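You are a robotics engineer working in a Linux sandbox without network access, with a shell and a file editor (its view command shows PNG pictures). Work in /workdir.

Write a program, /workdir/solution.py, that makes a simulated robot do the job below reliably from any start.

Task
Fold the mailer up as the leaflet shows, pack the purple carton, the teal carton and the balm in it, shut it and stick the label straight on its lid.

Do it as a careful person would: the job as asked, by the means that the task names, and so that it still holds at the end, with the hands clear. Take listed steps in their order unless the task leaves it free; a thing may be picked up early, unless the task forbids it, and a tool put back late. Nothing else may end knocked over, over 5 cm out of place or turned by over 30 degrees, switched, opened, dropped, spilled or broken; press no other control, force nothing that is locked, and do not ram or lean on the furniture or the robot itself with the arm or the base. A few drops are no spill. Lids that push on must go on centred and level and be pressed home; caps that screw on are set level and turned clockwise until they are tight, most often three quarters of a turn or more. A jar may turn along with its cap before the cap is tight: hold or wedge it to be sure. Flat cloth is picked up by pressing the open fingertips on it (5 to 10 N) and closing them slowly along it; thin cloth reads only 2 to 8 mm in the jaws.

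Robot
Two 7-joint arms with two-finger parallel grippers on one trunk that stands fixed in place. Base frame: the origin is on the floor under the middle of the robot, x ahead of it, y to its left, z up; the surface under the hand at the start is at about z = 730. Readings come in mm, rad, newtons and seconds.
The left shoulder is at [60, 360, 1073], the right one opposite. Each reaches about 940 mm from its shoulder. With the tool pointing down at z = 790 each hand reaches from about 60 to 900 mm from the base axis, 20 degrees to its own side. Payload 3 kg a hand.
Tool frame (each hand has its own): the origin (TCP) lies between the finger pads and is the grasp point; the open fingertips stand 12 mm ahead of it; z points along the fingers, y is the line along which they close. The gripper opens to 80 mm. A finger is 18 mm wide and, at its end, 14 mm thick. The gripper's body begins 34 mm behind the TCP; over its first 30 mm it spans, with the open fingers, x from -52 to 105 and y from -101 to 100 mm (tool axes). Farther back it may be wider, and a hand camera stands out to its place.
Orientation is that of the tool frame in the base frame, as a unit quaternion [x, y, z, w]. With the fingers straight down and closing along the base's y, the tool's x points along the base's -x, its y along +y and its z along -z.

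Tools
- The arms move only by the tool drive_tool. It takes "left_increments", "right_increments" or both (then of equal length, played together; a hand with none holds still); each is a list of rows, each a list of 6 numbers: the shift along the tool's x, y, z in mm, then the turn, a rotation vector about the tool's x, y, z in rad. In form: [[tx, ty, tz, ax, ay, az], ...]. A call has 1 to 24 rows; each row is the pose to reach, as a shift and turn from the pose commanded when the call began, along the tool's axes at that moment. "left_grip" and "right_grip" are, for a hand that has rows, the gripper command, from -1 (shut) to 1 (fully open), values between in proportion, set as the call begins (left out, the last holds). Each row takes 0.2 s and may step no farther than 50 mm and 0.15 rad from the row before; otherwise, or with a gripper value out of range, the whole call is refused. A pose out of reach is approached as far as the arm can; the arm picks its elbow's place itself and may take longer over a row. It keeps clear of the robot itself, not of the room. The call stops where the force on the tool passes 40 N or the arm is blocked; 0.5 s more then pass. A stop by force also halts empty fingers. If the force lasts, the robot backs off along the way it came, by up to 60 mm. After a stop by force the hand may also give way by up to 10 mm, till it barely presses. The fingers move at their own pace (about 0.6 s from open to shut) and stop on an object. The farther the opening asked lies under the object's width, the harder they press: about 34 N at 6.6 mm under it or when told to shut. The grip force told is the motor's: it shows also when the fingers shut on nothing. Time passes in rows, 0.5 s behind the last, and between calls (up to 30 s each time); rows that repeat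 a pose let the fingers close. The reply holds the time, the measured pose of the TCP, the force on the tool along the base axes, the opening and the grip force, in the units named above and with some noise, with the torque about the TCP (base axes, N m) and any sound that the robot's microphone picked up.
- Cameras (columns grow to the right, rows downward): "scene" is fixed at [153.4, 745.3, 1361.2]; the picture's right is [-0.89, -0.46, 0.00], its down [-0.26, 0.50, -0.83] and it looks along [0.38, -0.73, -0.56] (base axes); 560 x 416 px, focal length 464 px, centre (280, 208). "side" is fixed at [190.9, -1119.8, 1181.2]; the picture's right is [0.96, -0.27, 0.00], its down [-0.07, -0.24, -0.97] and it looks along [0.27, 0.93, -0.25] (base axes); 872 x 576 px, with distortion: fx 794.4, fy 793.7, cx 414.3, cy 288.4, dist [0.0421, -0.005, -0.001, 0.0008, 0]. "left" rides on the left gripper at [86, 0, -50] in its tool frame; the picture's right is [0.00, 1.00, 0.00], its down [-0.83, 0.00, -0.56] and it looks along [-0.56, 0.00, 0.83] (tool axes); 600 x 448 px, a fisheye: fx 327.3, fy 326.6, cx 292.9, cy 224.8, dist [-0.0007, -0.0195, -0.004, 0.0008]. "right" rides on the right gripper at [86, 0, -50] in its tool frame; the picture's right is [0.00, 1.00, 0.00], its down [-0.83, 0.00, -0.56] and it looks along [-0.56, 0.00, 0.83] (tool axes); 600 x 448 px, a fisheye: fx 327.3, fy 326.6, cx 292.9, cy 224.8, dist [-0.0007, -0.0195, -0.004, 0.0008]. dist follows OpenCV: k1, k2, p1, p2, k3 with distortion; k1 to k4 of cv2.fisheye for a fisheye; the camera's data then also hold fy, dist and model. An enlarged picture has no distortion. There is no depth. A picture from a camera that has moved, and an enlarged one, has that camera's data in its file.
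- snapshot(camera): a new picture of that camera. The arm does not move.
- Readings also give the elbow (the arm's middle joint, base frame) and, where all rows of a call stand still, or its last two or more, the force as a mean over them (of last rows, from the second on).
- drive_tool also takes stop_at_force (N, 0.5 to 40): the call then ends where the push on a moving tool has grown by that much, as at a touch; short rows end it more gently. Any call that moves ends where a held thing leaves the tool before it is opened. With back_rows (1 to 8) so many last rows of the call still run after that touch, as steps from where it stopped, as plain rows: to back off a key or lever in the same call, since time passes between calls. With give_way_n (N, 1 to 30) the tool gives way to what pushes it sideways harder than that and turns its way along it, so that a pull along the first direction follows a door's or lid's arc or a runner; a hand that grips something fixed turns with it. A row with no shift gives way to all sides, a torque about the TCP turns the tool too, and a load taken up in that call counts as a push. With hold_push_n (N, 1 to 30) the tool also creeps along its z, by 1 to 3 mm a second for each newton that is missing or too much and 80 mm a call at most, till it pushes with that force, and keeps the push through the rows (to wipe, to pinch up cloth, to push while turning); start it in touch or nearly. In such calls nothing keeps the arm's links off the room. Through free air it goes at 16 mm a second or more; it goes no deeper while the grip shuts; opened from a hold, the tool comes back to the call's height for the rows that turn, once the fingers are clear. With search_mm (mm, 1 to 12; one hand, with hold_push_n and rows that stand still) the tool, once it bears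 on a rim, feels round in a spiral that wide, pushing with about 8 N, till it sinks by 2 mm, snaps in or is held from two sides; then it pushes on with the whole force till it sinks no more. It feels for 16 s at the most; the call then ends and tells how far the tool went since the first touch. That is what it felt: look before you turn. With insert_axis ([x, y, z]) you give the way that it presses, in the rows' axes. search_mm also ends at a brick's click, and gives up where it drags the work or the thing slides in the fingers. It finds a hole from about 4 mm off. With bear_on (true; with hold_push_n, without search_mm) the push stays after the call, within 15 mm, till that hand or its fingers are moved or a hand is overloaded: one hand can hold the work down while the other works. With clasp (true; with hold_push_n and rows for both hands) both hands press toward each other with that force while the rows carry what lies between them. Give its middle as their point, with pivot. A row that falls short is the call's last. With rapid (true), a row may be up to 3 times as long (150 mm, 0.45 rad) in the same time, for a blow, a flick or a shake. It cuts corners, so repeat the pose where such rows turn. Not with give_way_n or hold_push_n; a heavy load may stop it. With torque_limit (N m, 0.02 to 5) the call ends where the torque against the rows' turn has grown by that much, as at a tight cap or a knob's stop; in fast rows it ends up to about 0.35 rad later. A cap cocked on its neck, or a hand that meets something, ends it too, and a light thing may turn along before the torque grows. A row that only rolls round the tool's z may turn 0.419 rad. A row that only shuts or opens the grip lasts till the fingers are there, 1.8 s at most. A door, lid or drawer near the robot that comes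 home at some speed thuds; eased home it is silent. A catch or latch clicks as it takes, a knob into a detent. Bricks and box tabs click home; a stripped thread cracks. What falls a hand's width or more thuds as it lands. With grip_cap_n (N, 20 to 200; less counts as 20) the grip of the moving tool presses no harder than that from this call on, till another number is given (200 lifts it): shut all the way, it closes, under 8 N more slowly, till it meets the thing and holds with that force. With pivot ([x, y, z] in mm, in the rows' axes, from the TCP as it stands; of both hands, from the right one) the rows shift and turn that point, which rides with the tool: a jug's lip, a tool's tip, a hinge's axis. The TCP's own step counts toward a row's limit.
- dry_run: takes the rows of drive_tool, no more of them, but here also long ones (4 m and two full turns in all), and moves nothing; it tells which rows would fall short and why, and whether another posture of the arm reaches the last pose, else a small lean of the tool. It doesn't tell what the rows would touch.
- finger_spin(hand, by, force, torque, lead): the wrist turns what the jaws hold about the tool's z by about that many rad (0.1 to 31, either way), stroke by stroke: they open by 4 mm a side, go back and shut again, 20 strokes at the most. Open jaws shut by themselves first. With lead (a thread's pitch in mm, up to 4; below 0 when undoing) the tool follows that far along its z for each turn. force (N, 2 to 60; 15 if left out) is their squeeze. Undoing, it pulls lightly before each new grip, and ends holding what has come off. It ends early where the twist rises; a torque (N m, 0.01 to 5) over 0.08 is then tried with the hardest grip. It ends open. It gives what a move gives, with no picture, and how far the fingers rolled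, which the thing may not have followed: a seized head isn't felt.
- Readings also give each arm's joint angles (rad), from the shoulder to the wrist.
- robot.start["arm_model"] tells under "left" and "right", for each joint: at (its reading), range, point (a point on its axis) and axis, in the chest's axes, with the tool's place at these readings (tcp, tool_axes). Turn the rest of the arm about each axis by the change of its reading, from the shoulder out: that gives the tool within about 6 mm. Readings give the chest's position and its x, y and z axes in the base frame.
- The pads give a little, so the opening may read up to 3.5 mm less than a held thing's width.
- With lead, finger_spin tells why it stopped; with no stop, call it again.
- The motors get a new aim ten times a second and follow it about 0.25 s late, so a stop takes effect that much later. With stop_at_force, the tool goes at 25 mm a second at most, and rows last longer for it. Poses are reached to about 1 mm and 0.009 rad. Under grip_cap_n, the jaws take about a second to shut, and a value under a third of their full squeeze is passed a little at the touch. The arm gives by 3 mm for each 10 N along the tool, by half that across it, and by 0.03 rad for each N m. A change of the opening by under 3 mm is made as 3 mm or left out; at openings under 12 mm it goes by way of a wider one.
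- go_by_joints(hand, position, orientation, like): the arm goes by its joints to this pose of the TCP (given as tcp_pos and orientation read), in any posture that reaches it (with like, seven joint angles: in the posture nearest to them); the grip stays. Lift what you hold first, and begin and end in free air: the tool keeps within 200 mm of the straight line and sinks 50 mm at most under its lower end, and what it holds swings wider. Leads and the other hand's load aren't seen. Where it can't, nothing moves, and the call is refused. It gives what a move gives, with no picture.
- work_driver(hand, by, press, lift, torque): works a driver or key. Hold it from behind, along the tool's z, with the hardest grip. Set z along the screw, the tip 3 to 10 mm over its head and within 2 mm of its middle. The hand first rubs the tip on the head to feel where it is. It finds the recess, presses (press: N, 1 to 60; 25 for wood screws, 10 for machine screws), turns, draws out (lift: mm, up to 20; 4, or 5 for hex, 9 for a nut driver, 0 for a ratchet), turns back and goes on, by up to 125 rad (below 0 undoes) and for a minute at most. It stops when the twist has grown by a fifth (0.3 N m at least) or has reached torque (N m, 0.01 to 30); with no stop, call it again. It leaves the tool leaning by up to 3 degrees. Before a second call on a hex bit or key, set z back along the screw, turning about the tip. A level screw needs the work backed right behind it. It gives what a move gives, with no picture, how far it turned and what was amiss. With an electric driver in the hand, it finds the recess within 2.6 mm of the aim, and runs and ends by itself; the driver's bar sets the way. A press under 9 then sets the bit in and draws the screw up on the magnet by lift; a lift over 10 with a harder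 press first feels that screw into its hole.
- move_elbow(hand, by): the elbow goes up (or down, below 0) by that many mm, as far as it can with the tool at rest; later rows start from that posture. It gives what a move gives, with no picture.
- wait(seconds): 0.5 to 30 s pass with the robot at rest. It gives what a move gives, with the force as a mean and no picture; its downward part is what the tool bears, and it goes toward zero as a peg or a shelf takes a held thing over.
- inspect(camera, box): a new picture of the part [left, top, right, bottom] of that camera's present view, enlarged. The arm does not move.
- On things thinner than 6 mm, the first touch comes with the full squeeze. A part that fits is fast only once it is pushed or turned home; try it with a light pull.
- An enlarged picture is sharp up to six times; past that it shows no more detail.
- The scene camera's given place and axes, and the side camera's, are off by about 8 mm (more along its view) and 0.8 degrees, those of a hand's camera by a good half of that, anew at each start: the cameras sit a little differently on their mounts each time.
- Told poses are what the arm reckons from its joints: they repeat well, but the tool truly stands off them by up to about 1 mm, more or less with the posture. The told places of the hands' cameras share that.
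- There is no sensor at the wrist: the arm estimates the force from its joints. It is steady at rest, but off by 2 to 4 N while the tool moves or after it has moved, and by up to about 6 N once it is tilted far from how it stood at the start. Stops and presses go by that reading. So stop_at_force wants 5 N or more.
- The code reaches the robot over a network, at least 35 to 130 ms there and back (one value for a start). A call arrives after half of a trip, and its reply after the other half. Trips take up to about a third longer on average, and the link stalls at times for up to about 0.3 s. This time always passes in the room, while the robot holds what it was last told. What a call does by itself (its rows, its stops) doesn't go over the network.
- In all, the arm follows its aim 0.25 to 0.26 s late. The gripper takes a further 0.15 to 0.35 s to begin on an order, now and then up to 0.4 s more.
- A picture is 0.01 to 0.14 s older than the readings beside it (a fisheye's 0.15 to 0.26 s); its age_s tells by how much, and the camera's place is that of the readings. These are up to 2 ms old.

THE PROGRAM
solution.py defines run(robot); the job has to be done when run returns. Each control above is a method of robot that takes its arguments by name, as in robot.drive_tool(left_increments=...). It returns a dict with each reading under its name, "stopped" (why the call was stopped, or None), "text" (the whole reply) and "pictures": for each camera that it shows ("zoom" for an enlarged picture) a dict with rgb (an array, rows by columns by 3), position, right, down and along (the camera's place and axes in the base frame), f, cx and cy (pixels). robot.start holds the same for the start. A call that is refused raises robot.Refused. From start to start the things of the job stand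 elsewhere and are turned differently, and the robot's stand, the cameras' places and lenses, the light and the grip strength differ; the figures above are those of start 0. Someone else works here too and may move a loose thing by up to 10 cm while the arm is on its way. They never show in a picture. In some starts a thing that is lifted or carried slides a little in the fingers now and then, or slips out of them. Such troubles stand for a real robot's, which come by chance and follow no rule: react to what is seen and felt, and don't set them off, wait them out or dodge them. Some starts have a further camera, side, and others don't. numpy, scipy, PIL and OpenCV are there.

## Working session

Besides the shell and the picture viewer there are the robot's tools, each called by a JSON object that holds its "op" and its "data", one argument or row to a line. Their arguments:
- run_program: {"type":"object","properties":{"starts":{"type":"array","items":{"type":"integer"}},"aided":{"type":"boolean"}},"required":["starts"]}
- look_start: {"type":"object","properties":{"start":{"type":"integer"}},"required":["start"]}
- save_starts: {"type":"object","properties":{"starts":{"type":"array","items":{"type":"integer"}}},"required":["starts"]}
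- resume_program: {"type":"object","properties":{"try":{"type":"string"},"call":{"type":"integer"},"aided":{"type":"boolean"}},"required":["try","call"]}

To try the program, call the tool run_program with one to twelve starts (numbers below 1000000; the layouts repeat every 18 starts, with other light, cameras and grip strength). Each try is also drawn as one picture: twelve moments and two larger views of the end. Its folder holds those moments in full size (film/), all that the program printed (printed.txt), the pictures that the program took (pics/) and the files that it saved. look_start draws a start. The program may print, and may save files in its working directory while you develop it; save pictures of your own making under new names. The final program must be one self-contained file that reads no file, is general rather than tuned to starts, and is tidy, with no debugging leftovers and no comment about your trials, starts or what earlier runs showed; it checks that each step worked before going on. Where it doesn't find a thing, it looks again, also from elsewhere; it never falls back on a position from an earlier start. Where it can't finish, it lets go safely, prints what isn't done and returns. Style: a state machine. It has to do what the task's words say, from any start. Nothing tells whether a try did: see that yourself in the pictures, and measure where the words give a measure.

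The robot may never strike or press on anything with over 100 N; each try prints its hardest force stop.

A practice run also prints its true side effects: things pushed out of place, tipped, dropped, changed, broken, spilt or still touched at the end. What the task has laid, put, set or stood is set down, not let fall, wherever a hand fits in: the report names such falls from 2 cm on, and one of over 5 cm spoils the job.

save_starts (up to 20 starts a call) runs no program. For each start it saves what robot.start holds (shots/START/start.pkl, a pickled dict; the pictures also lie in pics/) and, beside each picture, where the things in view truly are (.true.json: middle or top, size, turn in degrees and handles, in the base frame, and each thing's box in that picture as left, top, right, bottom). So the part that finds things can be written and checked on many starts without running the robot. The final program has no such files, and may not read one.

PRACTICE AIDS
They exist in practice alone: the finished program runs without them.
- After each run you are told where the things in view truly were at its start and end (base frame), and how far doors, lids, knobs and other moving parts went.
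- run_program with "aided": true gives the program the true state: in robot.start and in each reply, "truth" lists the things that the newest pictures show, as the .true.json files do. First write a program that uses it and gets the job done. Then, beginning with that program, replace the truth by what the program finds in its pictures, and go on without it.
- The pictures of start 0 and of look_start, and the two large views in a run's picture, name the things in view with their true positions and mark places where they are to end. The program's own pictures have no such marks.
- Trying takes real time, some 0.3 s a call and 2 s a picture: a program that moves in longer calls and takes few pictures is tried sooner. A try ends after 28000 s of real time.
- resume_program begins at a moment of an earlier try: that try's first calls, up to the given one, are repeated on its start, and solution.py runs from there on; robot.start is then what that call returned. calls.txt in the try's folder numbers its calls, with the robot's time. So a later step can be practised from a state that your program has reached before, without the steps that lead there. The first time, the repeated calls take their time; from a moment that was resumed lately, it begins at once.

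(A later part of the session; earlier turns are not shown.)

{"op": "run_program", "data": {
  "starts": [0,4,6,14],
  "aided": true
}}

```text
start 0: the program crashed; ended at 17 s after 16 calls; force stops 0; side effects: none; picture: runs/077_start0/film.png
truly, at the start (base frame, mm): mailer middle [529.0, 147.0, 731.0], turned -106.0 degrees; purple carton middle [774.0, -134.0, 749.0], turned -12.0 degrees; mailer inside top [533.0, 146.0, 733.0], turned -106.0 degrees; teal carton middle [760.0, -189.0, 749.0], turned -15.0 degrees; balm middle [746.0, -244.0, 747.0], turned -18.0 degrees; label middle [410.0, -187.0, 805.0], turned -76.0 degrees; label feeder middle [447.0, -178.0, 767.0], turned -76.0 degrees; swatch stick middle [624.0, -368.0, 748.0], turned 89.0 degrees; swatch stick middle [658.0, -368.0, 748.0], turned 90.0 degrees; mailer front wall middle [440.0, 173.0, 731.0], turned to 0.0 degrees (shut 90.0, open 0.0); swatch stick middle [691.0, -368.0, 748.0], turned 91.0 degrees; mailer back wall middle [618.0, 121.0, 731.0], turned to -0.0 degrees (shut 90.0, open 0.0); mailer left outer wall middle [565.0, 272.0, 731.0], turned to 0.0 degrees (shut 90.0, open 0.0); mailer right outer wall middle [492.0, 23.0, 731.0], turned to 0.0 degrees (shut 90.0, open 0.0); mailer left front ear middle [475.0, 291.0, 731.0], turned to -0.0 degrees (shut 90.0, open 0.0); mailer right front ear middle [406.0, 56.0, 731.0], turned to -0.0 degrees (shut 90.0, open 0.0)
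truly, at the end (base frame, mm): mailer middle [529.0, 147.0, 731.0], turned -106.0 degrees; purple carton middle [774.0, -134.0, 749.0], turned -12.0 degrees; mailer inside top [533.0, 146.0, 733.0], turned -106.0 degrees; teal carton middle [760.0, -189.0, 749.0], turned -15.0 degrees; balm middle [746.0, -244.0, 747.0], turned -18.0 degrees; label middle [410.0, -187.0, 805.0], turned -76.0 degrees; mailer left inner wall middle [585.0, 339.0, 731.0], turned to 0.0 degrees (shut 90.0, open 0.0); mailer left wall top middle [575.0, 306.0, 731.0], turned to 0.0 degrees (shut 90.0, open 0.0); mailer right lid wing middle [676.0, -11.0, 731.0], turned to 0.0 degrees (shut 90.0, open 0.0); pink towel middle [608.0, 485.0, 753.0], its own corners [[664.0, 573.0, 733.0], [552.0, 499.0, 732.0], [489.0, 439.0, 733.0], [775.0, 494.0, 733.0]], 30% lying open; mailer right back ear middle [583.0, 4.0, 731.0], turned to 0.0 degrees (shut 90.0, open 0.0); mailer left outer wall middle [565.0, 272.0, 731.0], turned to 0.0 degrees (shut 90.0, open 0.0); mailer left back ear middle [651.0, 239.0, 731.0], turned to 0.0 degrees (shut 90.0, open 0.0); label feeder middle [447.0, -178.0, 767.0], turned -76.0 degrees; mailer right inner wall middle [473.0, -44.0, 731.0], turned to 0.0 degrees (shut 90.0, open 0.0); mailer right wall top middle [483.0, -11.0, 731.0], turned to 0.0 degrees (shut 90.0, open 0.0)
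truly, parts that move: mailer front wall turns from 90 (shut) to 0 (open) degrees: 0 at the start, 0 to 0 on the way, 0 at the end; mailer back wall turns from 90 (shut) to 0 (open) degrees: -0 at the start, -0 to -0 on the way, -0 at the end; mailer left outer wall turns from 90 (shut) to 0 (open) degrees: 0 at the start, 0 to 0 on the way, 0 at the end; mailer right outer wall turns from 90 (shut) to 0 (open) degrees: 0 at the start, 0 to 0 on the way, 0 at the end; mailer left front ear turns from 90 (shut) to 0 (open) degrees: -0 at the start, -0 to -0 on the way, -0 at the end; mailer right front ear turns from 90 (shut) to 0 (open) degrees: -0 at the start, -0 to -0 on the way, -0 at the end; mailer right inner wall turns from 90 (shut) to 0 (open) degrees: 0 at the start, 0 to 0 on the way, 0 at the end; mailer right wall top turns from 90 (shut) to 0 (open) degrees: 0 at the start, 0 to 0 on the way, 0 at the end
Traceback (most recent call last):
  File "solution.py", line 1592, in run
    job.save(None); job.shot(); t=spy.tr.get('label')
    ~~~~~~~~^^^^^^
  File "solution.py", line 1551, in save
    pickle.dump(d,open(f'state_{s.robot.n}.pkl','wb'))
    ~~~~~~~~~~~^^^^^^^^^^^^^^^^^^^^^^^^^^^^^^^^^^^^^^^
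_pickle.PicklingError: Can't pickle <class '<run_path>.Plan'>: import of module '<run_path>' failed

start 4: the program crashed; ended at 14 s after 16 calls; force stops 0; side effects: none; picture: runs/077_start4/film.png
truly, at the start (base frame, mm): mailer middle [452.0, 220.0, 732.0], turned 18.0 degrees; purple carton middle [682.0, -126.0, 749.0], turned -138.0 degrees; mailer inside top [450.0, 223.0, 733.0], turned 18.0 degrees; teal carton middle [646.0, -82.0, 749.0], turned -140.0 degrees; balm middle [610.0, -39.0, 747.0], turned -143.0 degrees; label middle [395.0, -142.0, 805.0], turned -112.0 degrees; label feeder middle [430.0, -157.0, 767.0], turned -112.0 degrees; swatch stick middle [524.0, -318.0, 748.0], turned 89.0 degrees; swatch stick middle [558.0, -318.0, 748.0], turned 90.0 degrees; swatch stick middle [592.0, -318.0, 748.0], turned 91.0 degrees; mailer back wall middle [423.0, 308.0, 732.0], turned to 0.7 degrees (shut 90.0, open 0.0); goods board middle [646.0, -82.0, 733.0], turned -140.0 degrees; swatch stick middle [629.0, -318.0, 748.0], turned 89.0 degrees; mailer right outer wall middle [575.0, 259.0, 732.0], turned to -0.3 degrees (shut 90.0, open 0.0); mailer front wall middle [480.0, 131.0, 732.0], turned to -0.0 degrees (shut 90.0, open 0.0); stick rest middle [610.0, -320.0, 737.0], turned -90.0 degrees
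truly, at the end (base frame, mm): mailer middle [452.0, 220.0, 732.0], turned 18.0 degrees; purple carton middle [682.0, -126.0, 749.0], turned -138.0 degrees; mailer inside top [450.0, 223.0, 733.0], turned 18.0 degrees; teal carton middle [646.0, -82.0, 749.0], turned -140.0 degrees; balm middle [610.0, -39.0, 747.0], turned -143.0 degrees; label middle [395.0, -142.0, 805.0], turned -112.0 degrees; mailer right lid wing middle [500.0, 430.0, 736.0], turned to 0.9 degrees (shut 90.0, open 0.0); pink towel middle [511.0, 536.0, 754.0], its own corners [[564.0, 623.0, 733.0], [452.0, 549.0, 732.0], [390.0, 489.0, 733.0], [675.0, 544.0, 733.0]], 29% lying open; mailer right back ear middle [540.0, 344.0, 733.0], turned to -0.0 degrees (shut 90.0, open 0.0); mailer lid middle [395.0, 395.0, 735.0], turned to 1.2 degrees (shut 90.0, open 0.0); label feeder middle [430.0, -157.0, 767.0], turned -112.0 degrees; mailer front wall middle [480.0, 131.0, 732.0], turned to -0.0 degrees (shut 90.0, open 0.0); mailer tuck flap middle [368.0, 479.0, 738.0], turned to 0.4 degrees (shut 90.0, open 0.0); mailer back wall middle [423.0, 308.0, 732.0], turned to 0.7 degrees (shut 90.0, open 0.0); goods board middle [646.0, -82.0, 733.0], turned -140.0 degrees; mailer left front ear middle [363.0, 95.0, 732.0], turned to 0.2 degrees (shut 90.0, open 0.0)
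truly, parts that move: mailer back wall turns from 90 (shut) to 0 (open) degrees: 0.7 at the start, 0.7 to 0.7 on the way, 0.7 at the end; mailer right outer wall turns from 90 (shut) to 0 (open) degrees: -0.3 at the start, -0.3 to -0.3 on the way, -0.3 at the end; mailer front wall turns from 90 (shut) to 0 (open) degrees: -0 at the start, -0 to -0 on the way, -0 at the end; mailer left back ear turns from 90 (shut) to 0 (open) degrees: 0 at the start, 0 to 0 on the way, 0 at the end; mailer lid turns from 90 (shut) to 0 (open) degrees: 1.2 at the start, 1.2 to 1.2 on the way, 1.2 at the end; mailer left outer wall turns from 90 (shut) to 0 (open) degrees: 0.2 at the start, 0.2 to 0.2 on the way, 0.2 at the end; mailer left lid wing turns from 90 (shut) to 0 (open) degrees: -0 at the start, -0 to -0 on the way, -0 at the end; mailer left wall top turns from 90 (shut) to 0 (open) degrees: -0 at the start, -0 to -0 on the way, -0 at the end
Traceback (most recent call last):
  File "solution.py", line 1592, in run
    job.save(None); job.shot(); t=spy.tr.get('label')
    ~~~~~~~~^^^^^^
  File "solution.py", line 1551, in save
    pickle.dump(d,open(f'state_{s.robot.n}.pkl','wb'))
    ~~~~~~~~~~~^^^^^^^^^^^^^^^^^^^^^^^^^^^^^^^^^^^^^^^
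_pickle.PicklingError: Can't pickle <class '<run_path>.Plan'>: import of module '<run_path>' failed

start 6: the program crashed; ended at 14 s after 16 calls; force stops 0; side effects: none; picture: runs/077_start6/film.png
truly, at the start (base frame, mm): mailer middle [425.0, 130.0, 731.0], turned -95.0 degrees; purple carton middle [619.0, -205.0, 749.0], turned -165.0 degrees; mailer inside top [429.0, 130.0, 733.0], turned -95.0 degrees; teal carton middle [607.0, -149.0, 749.0], turned -167.0 degrees; balm middle [595.0, -95.0, 747.0], turned -170.0 degrees; label middle [328.0, -184.0, 805.0], turned -98.0 degrees; mailer lid middle [609.0, 116.0, 731.0], turned to -0.0 degrees (shut 90.0, open 0.0); mailer left lid wing middle [619.0, 226.0, 731.0], turned to 0.0 degrees (shut 90.0, open 0.0); mailer tuck flap middle [696.0, 108.0, 731.0], turned to -0.0 degrees (shut 90.0, open 0.0); leaflet middle [842.0, 83.0, 863.0], turned -85.0 degrees; swatch stick middle [592.0, -368.0, 748.0], turned 91.0 degrees; swatch stick middle [558.0, -368.0, 748.0], turned 90.0 degrees; swatch stick middle [629.0, -368.0, 748.0], turned 89.0 degrees; swatch stick middle [524.0, -368.0, 748.0], turned 89.0 degrees; mailer back wall middle [518.0, 123.0, 731.0], turned to -0.0 degrees (shut 90.0, open 0.0); swatch stick middle [663.0, -368.0, 748.0], turned 90.0 degrees
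truly, at the end (base frame, mm): mailer middle [425.0, 130.0, 731.0], turned -95.0 degrees; purple carton middle [619.0, -205.0, 749.0], turned -165.0 degrees; mailer inside top [429.0, 130.0, 733.0], turned -95.0 degrees; teal carton middle [607.0, -149.0, 749.0], turned -167.0 degrees; balm middle [595.0, -95.0, 747.0], turned -170.0 degrees; label middle [328.0, -184.0, 805.0], turned -98.0 degrees; mailer right back ear middle [506.0, 1.0, 731.0], turned to 0.0 degrees (shut 90.0, open 0.0); mailer left back ear middle [526.0, 245.0, 731.0], turned to 0.0 degrees (shut 90.0, open 0.0); goods board middle [607.0, -149.0, 733.0], turned -167.0 degrees; mailer left inner wall middle [441.0, 329.0, 731.0], turned to 0.0 degrees (shut 90.0, open 0.0); pink towel middle [508.0, 485.0, 753.0], its own corners [[564.0, 573.0, 733.0], [452.0, 499.0, 732.0], [389.0, 439.0, 733.0], [675.0, 494.0, 733.0]], 30% lying open; mailer left wall top middle [438.0, 295.0, 731.0], turned to 0.0 degrees (shut 90.0, open 0.0); mailer right lid wing middle [601.0, 5.0, 731.0], turned to 0.0 degrees (shut 90.0, open 0.0); mailer left outer wall middle [435.0, 260.0, 731.0], turned to 0.0 degrees (shut 90.0, open 0.0); mailer right inner wall middle [409.0, -68.0, 731.0], turned to 0.0 degrees (shut 90.0, open 0.0); mailer right wall top middle [412.0, -34.0, 731.0], turned to 0.0 degrees (shut 90.0, open 0.0)
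truly, parts that move: mailer lid turns from 90 (shut) to 0 (open) degrees: -0 at the start, -0 to -0 on the way, -0 at the end; mailer left lid wing turns from 90 (shut) to 0 (open) degrees: 0 at the start, 0 to 0 on the way, 0 at the end; mailer tuck flap turns from 90 (shut) to 0 (open) degrees: -0 at the start, -0 to -0 on the way, -0 at the end; mailer back wall turns from 90 (shut) to 0 (open) degrees: -0 at the start, -0 to -0 on the way, -0 at the end; mailer right inner wall turns from 90 (shut) to 0 (open) degrees: 0 at the start, 0 to 0 on the way, 0 at the end; mailer left outer wall turns from 90 (shut) to 0 (open) degrees: 0 at the start, 0 to 0 on the way, 0 at the end; mailer left wall top turns from 90 (shut) to 0 (open) degrees: 0 at the start, 0 to 0 on the way, 0 at the end; mailer left front ear turns from 90 (shut) to 0 (open) degrees: -0 at the start, -0 to -0 on the way, -0 at the end
Traceback (most recent call last):
  File "solution.py", line 1592, in run
    job.save(None); job.shot(); t=spy.tr.get('label')
    ~~~~~~~~^^^^^^
  File "solution.py", line 1551, in save
    pickle.dump(d,open(f'state_{s.robot.n}.pkl','wb'))
    ~~~~~~~~~~~^^^^^^^^^^^^^^^^^^^^^^^^^^^^^^^^^^^^^^^
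_pickle.PicklingError: Can't pickle <class '<run_path>.Plan'>: import of module '<run_path>' failed

start 14: the program crashed; ended at 15 s after 16 calls; force stops 0; side effects: none; picture: runs/077_start14/film.png
truly, at the start (base frame, mm): mailer middle [461.0, 299.0, 732.0], turned -52.0 degrees; purple carton middle [698.0, -56.0, 749.0], turned -72.0 degrees; mailer inside top [464.0, 301.0, 733.0], turned -52.0 degrees; teal carton middle [643.0, -71.0, 749.0], turned -75.0 degrees; balm middle [589.0, -86.0, 747.0], turned -78.0 degrees; label middle [331.0, -57.0, 805.0], turned -100.0 degrees; swatch stick middle [524.0, -268.0, 748.0], turned 89.0 degrees; swatch stick middle [558.0, -268.0, 748.0], turned 90.0 degrees; swatch stick middle [592.0, -268.0, 748.0], turned 91.0 degrees; label feeder middle [369.0, -64.0, 767.0], turned -100.0 degrees; swatch stick middle [629.0, -268.0, 748.0], turned 89.0 degrees; stick rest middle [610.0, -270.0, 737.0], turned -90.0 degrees; goods board middle [643.0, -71.0, 733.0], turned -75.0 degrees; swatch stick middle [663.0, -268.0, 748.0], turned 90.0 degrees; swatch stick middle [697.0, -268.0, 748.0], turned 91.0 degrees; mailer right outer wall middle [542.0, 197.0, 732.0], turned to 0.0 degrees (shut 90.0, open 0.0)
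truly, at the end (base frame, mm): mailer middle [461.0, 299.0, 732.0], turned -52.0 degrees; purple carton middle [698.0, -56.0, 749.0], turned -72.0 degrees; mailer inside top [464.0, 301.0, 733.0], turned -52.0 degrees; teal carton middle [643.0, -71.0, 749.0], turned -75.0 degrees; balm middle [589.0, -86.0, 747.0], turned -78.0 degrees; label middle [331.0, -57.0, 805.0], turned -100.0 degrees; mailer lid middle [605.0, 413.0, 731.0], turned to 0.0 degrees (shut 90.0, open 0.0); mailer left lid wing middle [537.0, 500.0, 732.0], turned to 0.1 degrees (shut 90.0, open 0.0); mailer back wall middle [534.0, 357.0, 732.0], turned to -0.0 degrees (shut 90.0, open 0.0); mailer left back ear middle [456.0, 451.0, 732.0], turned to 0.0 degrees (shut 90.0, open 0.0); goods board middle [643.0, -71.0, 733.0], turned -75.0 degrees; mailer tuck flap middle [674.0, 468.0, 732.0], turned to 0.0 degrees (shut 90.0, open 0.0); pink towel middle [517.0, 584.0, 751.0], its own corners [[563.0, 674.0, 733.0], [452.0, 599.0, 732.0], [389.0, 525.0, 740.0], [678.0, 603.0, 733.0]], 30% lying open; mailer right inner wall middle [585.0, 143.0, 732.0], turned to 0.0 degrees (shut 90.0, open 0.0); label feeder middle [369.0, -64.0, 767.0], turned -100.0 degrees; mailer right lid wing middle [675.0, 327.0, 732.0], turned to 0.0 degrees (shut 90.0, open 0.0)
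truly, parts that move: mailer right outer wall turns from 90 (shut) to 0 (open) degrees: 0 at the start, 0 to 0 on the way, 0 at the end; mailer front wall turns from 90 (shut) to 0 (open) degrees: 0 at the start, 0 to 0 on the way, 0 at the end; mailer left front ear turns from 90 (shut) to 0 (open) degrees: 0 at the start, 0 to 0 on the way, 0 at the end; mailer left outer wall turns from 90 (shut) to 0 (open) degrees: 0 at the start, 0 to 0 on the way, 0 at the end; mailer right front ear turns from 90 (shut) to 0 (open) degrees: 0 at the start, 0 to 0 on the way, 0 at the end; mailer back wall turns from 90 (shut) to 0 (open) degrees: -0 at the start, -0 to -0 on the way, -0 at the end; mailer left wall top turns from 90 (shut) to 0 (open) degrees: -0 at the start, -0 to -0 on the way, -0 at the end; mailer left back ear turns from 90 (shut) to 0 (open) degrees: 0 at the start, 0 to 0 on the way, 0 at the end
Traceback (most recent call last):
  File "solution.py", line 1592, in run
    job.save(None); job.shot(); t=spy.tr.get('label')
    ~~~~~~~~^^^^^^
  File "solution.py", line 1551, in save
    pickle.dump(d,open(f'state_{s.robot.n}.pkl','wb'))
    ~~~~~~~~~~~^^^^^^^^^^^^^^^^^^^^^^^^^^^^^^^^^^^^^^^
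_pickle.PicklingError: Can't pickle <class '<run_path>.Plan'>: import of module '<run_path>' failed
```

```bash
cd /workdir && cat dev/tail.py && cat dev/build.py && wc -l src/*.py && ls runs | tail -8
```

```text
# ================= practice harness
import pickle,time,inspect,traceback
np.set_printoptions(suppress=True,linewidth=220,formatter={'float_kind':lambda x:'%.1f'%x})
_T0=time.time()
def print(*a): open('log.txt','a').write(' '.join(str(x) for x in a)+'\n')
def detail(*a): open('moves.txt','a').write(' '.join(str(x) for x in a)+'\n')
TN={'front':'front wall','back':'back wall','lid':'lid','tuck':'tuck flap'}; SH={'front':'F','back':'B','lid':'L','tuck':'T'}
for _s in HAND:
    for _e in WALL: TN['ear',_s,_e]=f'{HAND[_s]} {WALL[_e]} ear'; SH['ear',_s,_e]=HAND[_s][0]+WALL[_e][0]+'e'
    for _k,_n in(('wing','lid wing'),('outer','outer wall'),('top','wall top'),('inner','inner wall')): TN[_k,_s]=f'{HAND[_s]} {_n}'; SH[_k,_s]=HAND[_s][0]+_k[0]
KNOWN=['t','chest position','chest axes']+[h+x for h in HAND.values() for x in ('_tcp_pos','_orientation','_ft_force','_wrist_torque','_gripper_width','_gripper_force','_joint angles','_elbow'," joints allow a turn about the tool's z of")]
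class Spy:
    def __init__(s,r,n): s.r=r; s.start=r.start; s.Refused=r.Refused; s.n=n; s.tr={}; s.when={}; s.t=r.start['t']; s.job=None; s.pics=[]
    def __getattr__(s,k):
        def f(**a):
            r=getattr(s.r,k)(**a); s.n+=1; s.t=r.get('t',s.t)
            if k in('snapshot','inspect'):
                for t in r.get('truth',[]): s.tr[t['name']]=t; s.when[t['name']]=s.n
            elif s.job:
                fr=[x for x in inspect.stack(0) if x.lineno>JOB0 and x.lineno<JOB1 and x.function not in('hover','<lambda>','pinch','step','run')]
                I=inv(s.job.mailer.pose) if s.job.mailer else np.eye(4); o=''
                for h in HAND:
                    if HAND[h]+'_increments' in a or a.get('hand')==HAND[h]:
                        P=frame(r[HAND[h]+'_tcp_pos'],Rotation.from_quat(r[HAND[h]+'_orientation']).as_matrix())
                        o+=f" {HAND[h][0].upper()}{np.round(moved(I@P,TIP)).astype(int)} F{np.round(I[:3,:3]@r[HAND[h]+'_ft_force']).astype(int)} w{r[HAND[h]+'_gripper_width']:.1f}"
                txt=[l[:160] for l in r['text'].split('\n') if l.split(':')[0] not in KNOWN and 'stops so far' not in l and 'ruth' not in l and 'mean force' not in l and l.strip()]
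                detail(s.n,'%.0f'%s.t,fr[0].function if fr else '',fr[0].lineno-JOB0 if fr else 0,re.sub(r'\s+',' ',o).replace('[ ','['),*txt)
                if txt and k!='wait' and(r['stopped'] or 'heard' in r['text'] or 'reach' in r['text']): print('   !',s.n,fr[0].function if fr else '',fr[0].lineno-JOB0 if fr else 0,*txt)
            return r
        return f
class Dev(Job):
    KEEP=('mounts','unsure')
    def save(s,state):
        d=dict(state=state,n=s.robot.n,mounts=s.mounts,unsure=s.unsure,aim=s.arms.aim,mailer=s.mailer and (s.mailer.place,s.mailer.angles),room=s.room and s.room.__dict__,last={k:v for k,v in s.arms.last.items() if k not in('pictures','truth')},
               extra={k:v for k,v in s.__dict__.items() if k not in('robot','arms','mounts','unsure','mailer','room','goods','views')})
        pickle.dump(d,open(f'state_{s.robot.n}.pkl','wb'))
    def load(s,d):
        s.mounts=d['mounts']; s.unsure=d['unsure']; s.arms.aim=d['aim']; s.arms.last=d['last']; s.__dict__.update(d.get('extra',{}))
        if d['mailer']: s.mailer=Mailer(*d['mailer'][0],d['mailer'][1])
        if d['room']: s.room=Room(0,0); s.room.__dict__.update(d['room'])
    def shot(s):
        for c in('scene','side'):
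            try: s.robot.snapshot(camera=c)
            except s.robot.Refused: pass
    def step(s,state):
        if STOP and state[:len(STOP)]==STOP: return None
        s.save(state); print(f'[{s.robot.n} {s.robot.t:.0f}s/{time.time()-_T0:.0f}]',*state)
        try: return Job.step(s,state)
        except Trouble: s.shot(); print('   shot',s.robot.n); raise
    def pictures(s,sides=(LEFT,RIGHT)):
        V=Job.pictures(s,sides); n=s.robot.n
        pickle.dump(dict(sides=sides,hands={k:(s.arms.pose(k),s.arms.width(k)) for k in HAND},mounts=s.mounts,unsure=s.unsure,mailer=s.mailer and (s.mailer.place,s.mailer.angles),truth={k:v for k,v in s.robot.tr.items() if s.robot.when[k]>n-len(sides)}),open(f'look_{n}.pkl','wb'))
        return V
    def report(s,tag,fit):
        tr=s.robot.tr; m=fit.mailer; o=f'   {tag} {s.robot.n} {m.place} s{fit.share:.2f} d{fit.doubt:.1f}'
        if 'mailer' in tr:
            t=tr['mailer']; e=m.place-[*t['centre'][:2],t['yaw']+90]; e[2]=wrap(e[2]); o+=f' err{e}'+(f" TILT{t['tilt']}" if t.get('tilt') else '')
        for k,a in m.angles.items():
            n='mailer '+TN[k]; t=tr[n]['now'] if n in tr and s.robot.when[n]>s.robot.n-2 else None
            if (abs(a)>3 or abs(t or 0)>3) and (k in s.fresh or t is not None and abs(a-t)>7): o+=f' {SH[k]}={a:.0f}'+(f'/{t:.0f}' if t is not None else '')
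        print(re.sub(r'(?<=\S) +',' ',o).replace('[ ','['))
    def locate(s,views):
        s.fresh={k for c in s.unsure for k in c[0]}; fit=Job.locate(s,views); s.report('see',fit); return fit
    def survey(s):
        r=Job.survey(s); tr=s.robot.tr
        print('   edge %.1f'%s.room.edge,'label',s.room.label,'blank',s.mailer.place,tr.get('mailer',{}).get('centre'),tr.get('mailer',{}).get('yaw',0)+90,s.mounts[1],s.mounts[-1]); return r
    def packed(s,g):
        r=Job.packed(s,g); t=s.robot.tr.get(g.name)
        print('   packed',g.name,r,'%.2f'%g.score,moved(inv(s.mailer.pose),[*g.place[:2],730])[:2],t and (moved(inv(s.mailer.pose),t['centre']),t['yaw'],t['tilt'])); return r
def run(robot):
    d=pickle.load(open(RESUME,'rb')) if RESUME else None
    spy=Spy(robot,d['n'] if d else 0); job=Dev(spy); spy.job=job
    try:
        if d: job.load(d)
        job.run((STATE or d['state']) if d else ('survey',))
    except Exception: print(traceback.format_exc())
    job.save(None); job.shot(); t=spy.tr.get('label')
    if t and job.mailer and t['centre'][2]<802: print('   label',moved(inv(job.mailer.pose),t['centre']),'turn',wrap(t['yaw']+90-job.mailer.place[2]),t.get('tilt'),t.get('foot_top_z'))
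    print(f'END [{spy.n} {spy.t:.0f}s/{time.time()-_T0:.0f}]')
"build.py final | [stop=state] [resume=TRY:N] [state=...] [extra=file]"
import sys,glob
a=dict(x.split('=',1) for x in sys.argv[1:] if '=' in x); F=sorted(glob.glob('/workdir/src/*.py')); parts=[open(f).read() for f in F]; src=''.join(parts)
if 'final' not in sys.argv:
    j0=sum(p.count('\n') for p in parts[:-1]); tup=lambda k:eval('('+a[k]+',)') if k in a else None
    res='/workdir/runs/%s/state_%s.pkl'%tuple(a['resume'].split(':')) if 'resume' in a else None
    src+=f"\nJOB0,JOB1={j0},{src.count(chr(10))}\nSTOP={tup('stop')!r}\nSTATE={tup('state')!r}\nRESUME={res!r}\n"+open('/workdir/dev/tail.py').read()
    if 'extra' in a: src+=open(a['extra']).read()
open('/workdir/solution.py','w').write(src); compile(src,'s','exec')
  125 src/a_geometry.py
   83 src/b_card.py
  402 src/c_vision.py
   78 src/d_room.py
  122 src/e_arms.py
   65 src/f_poses.py
  633 src/g_job.py
 1508 total
076_start14
076_start15
076_start16
076_start17
077_start0
077_start14
077_start4
077_start6
```

```bash
cd /workdir && cat src/a_geometry.py src/b_card.py
```

```text
"""Folds a cardboard mailer, packs three goods in it, shuts it and labels its lid.

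Lengths are in mm and angles in degrees. The mailer's frame lies on the table under the middle
of its base: u points from the front wall to the lid, v to the left and z up.
"""
import math
import re

import cv2
import numpy as np
from scipy.spatial.transform import Rotation

# ---------------------------------------------------------------------------------- geometry

TABLE = 730.0
LEFT, RIGHT = 1, -1
HAND = {LEFT: "left", RIGHT: "right"}
TIP = np.array([0.0, 0.0, 12.0])  # middle of the fingertips in the tool frame
FINGER = 13.2  # thickness of a fingertip
inv = np.linalg.inv


def sin(a):
    return math.sin(math.radians(a))


def cos(a):
    return math.cos(math.radians(a))


def wrap(a):
    return (a + 180) % 360 - 180


def heading(a):
    return np.array([cos(a), sin(a)])


def spin(axis, a):
    """Rotation matrix of a degrees about a unit axis."""
    return cv2.Rodrigues(math.radians(a) * np.array(axis, float))[0]


def frame(place=(0, 0, 0), turn=None):
    pose = np.eye(4)
    pose[:3, 3] = place
    if turn is not None:
        pose[:3, :3] = turn
    return pose


def on_table(x, y, yaw, z=TABLE):
    return frame([x, y, z], spin((0, 0, 1), yaw))


def put(turn, point, place):
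    """The pose with this orientation that has its own `point` at `place`."""
    return frame(np.asarray(place, float) - turn @ np.asarray(point, float), turn)


def about(axis, point, a):
    return put(spin(axis, a), point, point)


def up(pose, z):
    return frame([0, 0, z]) @ pose


def drawn_back(pose, distance):
    return pose @ frame([0, 0, -distance])


def downward(yaw, lean_u=0.0, lean_v=0.0):
    """Fingers down; at yaw 0 they close along v. The wrist leans toward +u and +v."""
    return spin((0, 1, 0), lean_u) @ spin((1, 0, 0), -lean_v) @ spin((0, 0, 1), yaw) @ np.diag([-1.0, 1, -1])


def moved(pose, points):
    return np.asarray(points, float) @ pose[:3, :3].T + pose[:3, 3]


def rotvec(turn):
    return Rotation.from_matrix(turn).as_rotvec()


def apart(a, b):
    """Distance and angle (rad) between two poses."""
    return np.linalg.norm(a[:3, 3] - b[:3, 3]), np.linalg.norm(rotvec(a[:3, :3].T @ b[:3, :3]))


def between(a, b, t):
    turn = cv2.Rodrigues(rotvec(a[:3, :3].T @ b[:3, :3]) * t)[0]
    return frame(a[:3, 3] + (b[:3, 3] - a[:3, 3]) * t, a[:3, :3] @ turn)


def rectangle(u0, u1, v0, v1):
    return [(u0, v0), (u1, v0), (u1, v1), (u0, v1)]


def along_outline(polygon, step):
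    """Points along a polygon's sides, and the outward normal at each."""
    polygon = np.array(polygon, float)
    if cv2.contourArea(polygon.astype(np.float32), oriented=True) < 0:
        polygon = polygon[::-1]
    points, normals = [], []
    for a, b in zip(polygon, np.roll(polygon, -1, 0)):
        length = np.linalg.norm(b - a)
        n = max(1, round(length / step))
        points += [a + (b - a) * (i + 0.5) / n for i in range(n)]
        normals += [np.array([b[1] - a[1], a[0] - b[0]]) / length] * n
    return np.array(points), np.array(normals)


def inside_outline(polygon, step, margin=0.0):
    """A grid of points that lie at least `margin` inside a polygon."""
    polygon = np.array(polygon, np.float32)
    low, high = polygon.min(0), polygon.max(0)
    axes = [np.linspace(a, b, 2 * max(1, round((b - a) / step)) + 1)[1::2] for a, b in zip(low, high)]
    return np.array([(u, v) for u in axes[0] for v in axes[1]
                     if cv2.pointPolygonTest(polygon, (float(u), float(v)), True) >= margin]).reshape(-1, 2)


def at_height(points, z):
    return np.column_stack([points, np.full(len(points), float(z))])


# ------------------------------------------------------------------------- the mailer's model

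CARD = 3.0  # thickness of the board
HALF_DEPTH, HALF_WIDTH = 61.5, 98.4  # the base's hinges
EAR_HINGE, WING_HINGE, LID_HINGE, TUCK_HINGE = 95.0, 87.0, 124.0, 244.0
FRONT, BACK = -1, 1
WALL = {FRONT: "front", BACK: "back"}


class Panel:
    """A stiff piece of the blank, drawn flat, with the crease that joins it to its parent."""

    def __init__(self, parent, hinge, axis, outline):
        self.parent, self.outline = parent, outline
        self.hinge, self.axis = np.array([*hinge, CARD / 2]), np.array([*axis, 0.0])
        self.rim, self.outward = along_outline(outline, 7)
        self.face = inside_outline(outline, 16, 3)


def cut_panels():
    notch = [(-124, 11), (-116.5, 7.5), (-113.5, 0), (-116.5, -7.5), (-124, -11)]
    tuck_side = [(244, 82.5), (278, 82), (287, 80), (294, 74.5), (298.5, 67.5), (300.5, 59)]
    ear = [(64, 95), (122, 95), (119.5, 126.5), (106.5, 151.3), (67.5, 151.3), (64, 148)]
    wing = [(126, 87), (131, 101), (142, 115), (158, 129), (177.5, 140), (219, 140), (236.5, 87)]
    inner = [(59, 168), (56.5, 227.5), (42.5, 227.5), (41.5, 230), (22.5, 230), (21.5, 227.5)]
    panels = {
        "base": Panel(None, (0, 0), (0, 0), rectangle(-HALF_DEPTH, HALF_DEPTH, -HALF_WIDTH, HALF_WIDTH)),
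        "front": Panel("base", (-HALF_DEPTH, 0), (0, 1), rectangle(-124, -HALF_DEPTH, -95, 95) + notch),
        "back": Panel("base", (HALF_DEPTH, 0), (0, -1), rectangle(HALF_DEPTH, LID_HINGE, -95, 95)),
        "lid": Panel("back", (LID_HINGE, 0), (0, -1), rectangle(LID_HINGE, TUCK_HINGE, -87, 87)),
        "tuck": Panel("lid", (TUCK_HINGE, 0), (0, -1), tuck_side + [(u, -v) for u, v in tuck_side[::-1]]),
    }
    for s in (LEFT, RIGHT):
        def flap(parent, hinge, outline):
            return Panel(parent, (0, s * hinge), (s, 0), [(u, s * v) for u, v in outline])

        for end in (FRONT, BACK):
            panels["ear", s, end] = flap(WALL[end], EAR_HINGE, [(end * u, v) for u, v in ear])
        panels["wing", s] = flap("lid", WING_HINGE, wing)
        panels["outer", s] = flap("base", HALF_WIDTH, rectangle(-63, 63, HALF_WIDTH, 161))
        panels["top", s] = flap(("outer", s), 161, rectangle(-60, 60, 161, 168))
        panels["inner", s] = flap(("top", s), 168, inner + [(-u, v) for u, v in inner[::-1]])
    return panels


PANELS = cut_panels()


def lineage(name):
    """A panel and those it hangs on, without the base."""
    return [] if name == "base" else [name] + lineage(PANELS[name].parent)


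class Mailer:
    """Where the mailer lies and how far each crease is folded."""

    def __init__(self, x, y, yaw, angles=None):
        self.place = np.array([x, y, yaw], float)
        self.angles = {name: 0.0 for name in PANELS if name != "base"} | (angles or {})

    def copy(self, place=None, angles=None):
        return Mailer(*(self.place if place is None else place), self.angles | (angles or {}))

    @property
    def pose(self):
        return on_table(*self.place)

    def frames(self):
        frames = {"base": self.pose}
        for name, panel in PANELS.items():
            if panel.parent:
                frames[name] = frames[panel.parent] @ about(panel.axis, panel.hinge, self.angles[name])
        return frames

    def surface(self):
        frames = self.frames()
        return np.vstack([moved(frames[name], at_height(p.face, CARD / 2)) for name, p in PANELS.items()])

    def rims(self):
        frames = self.frames()
        return np.vstack([moved(frames[name], at_height(p.rim, CARD / 2)) for name, p in PANELS.items()])
```

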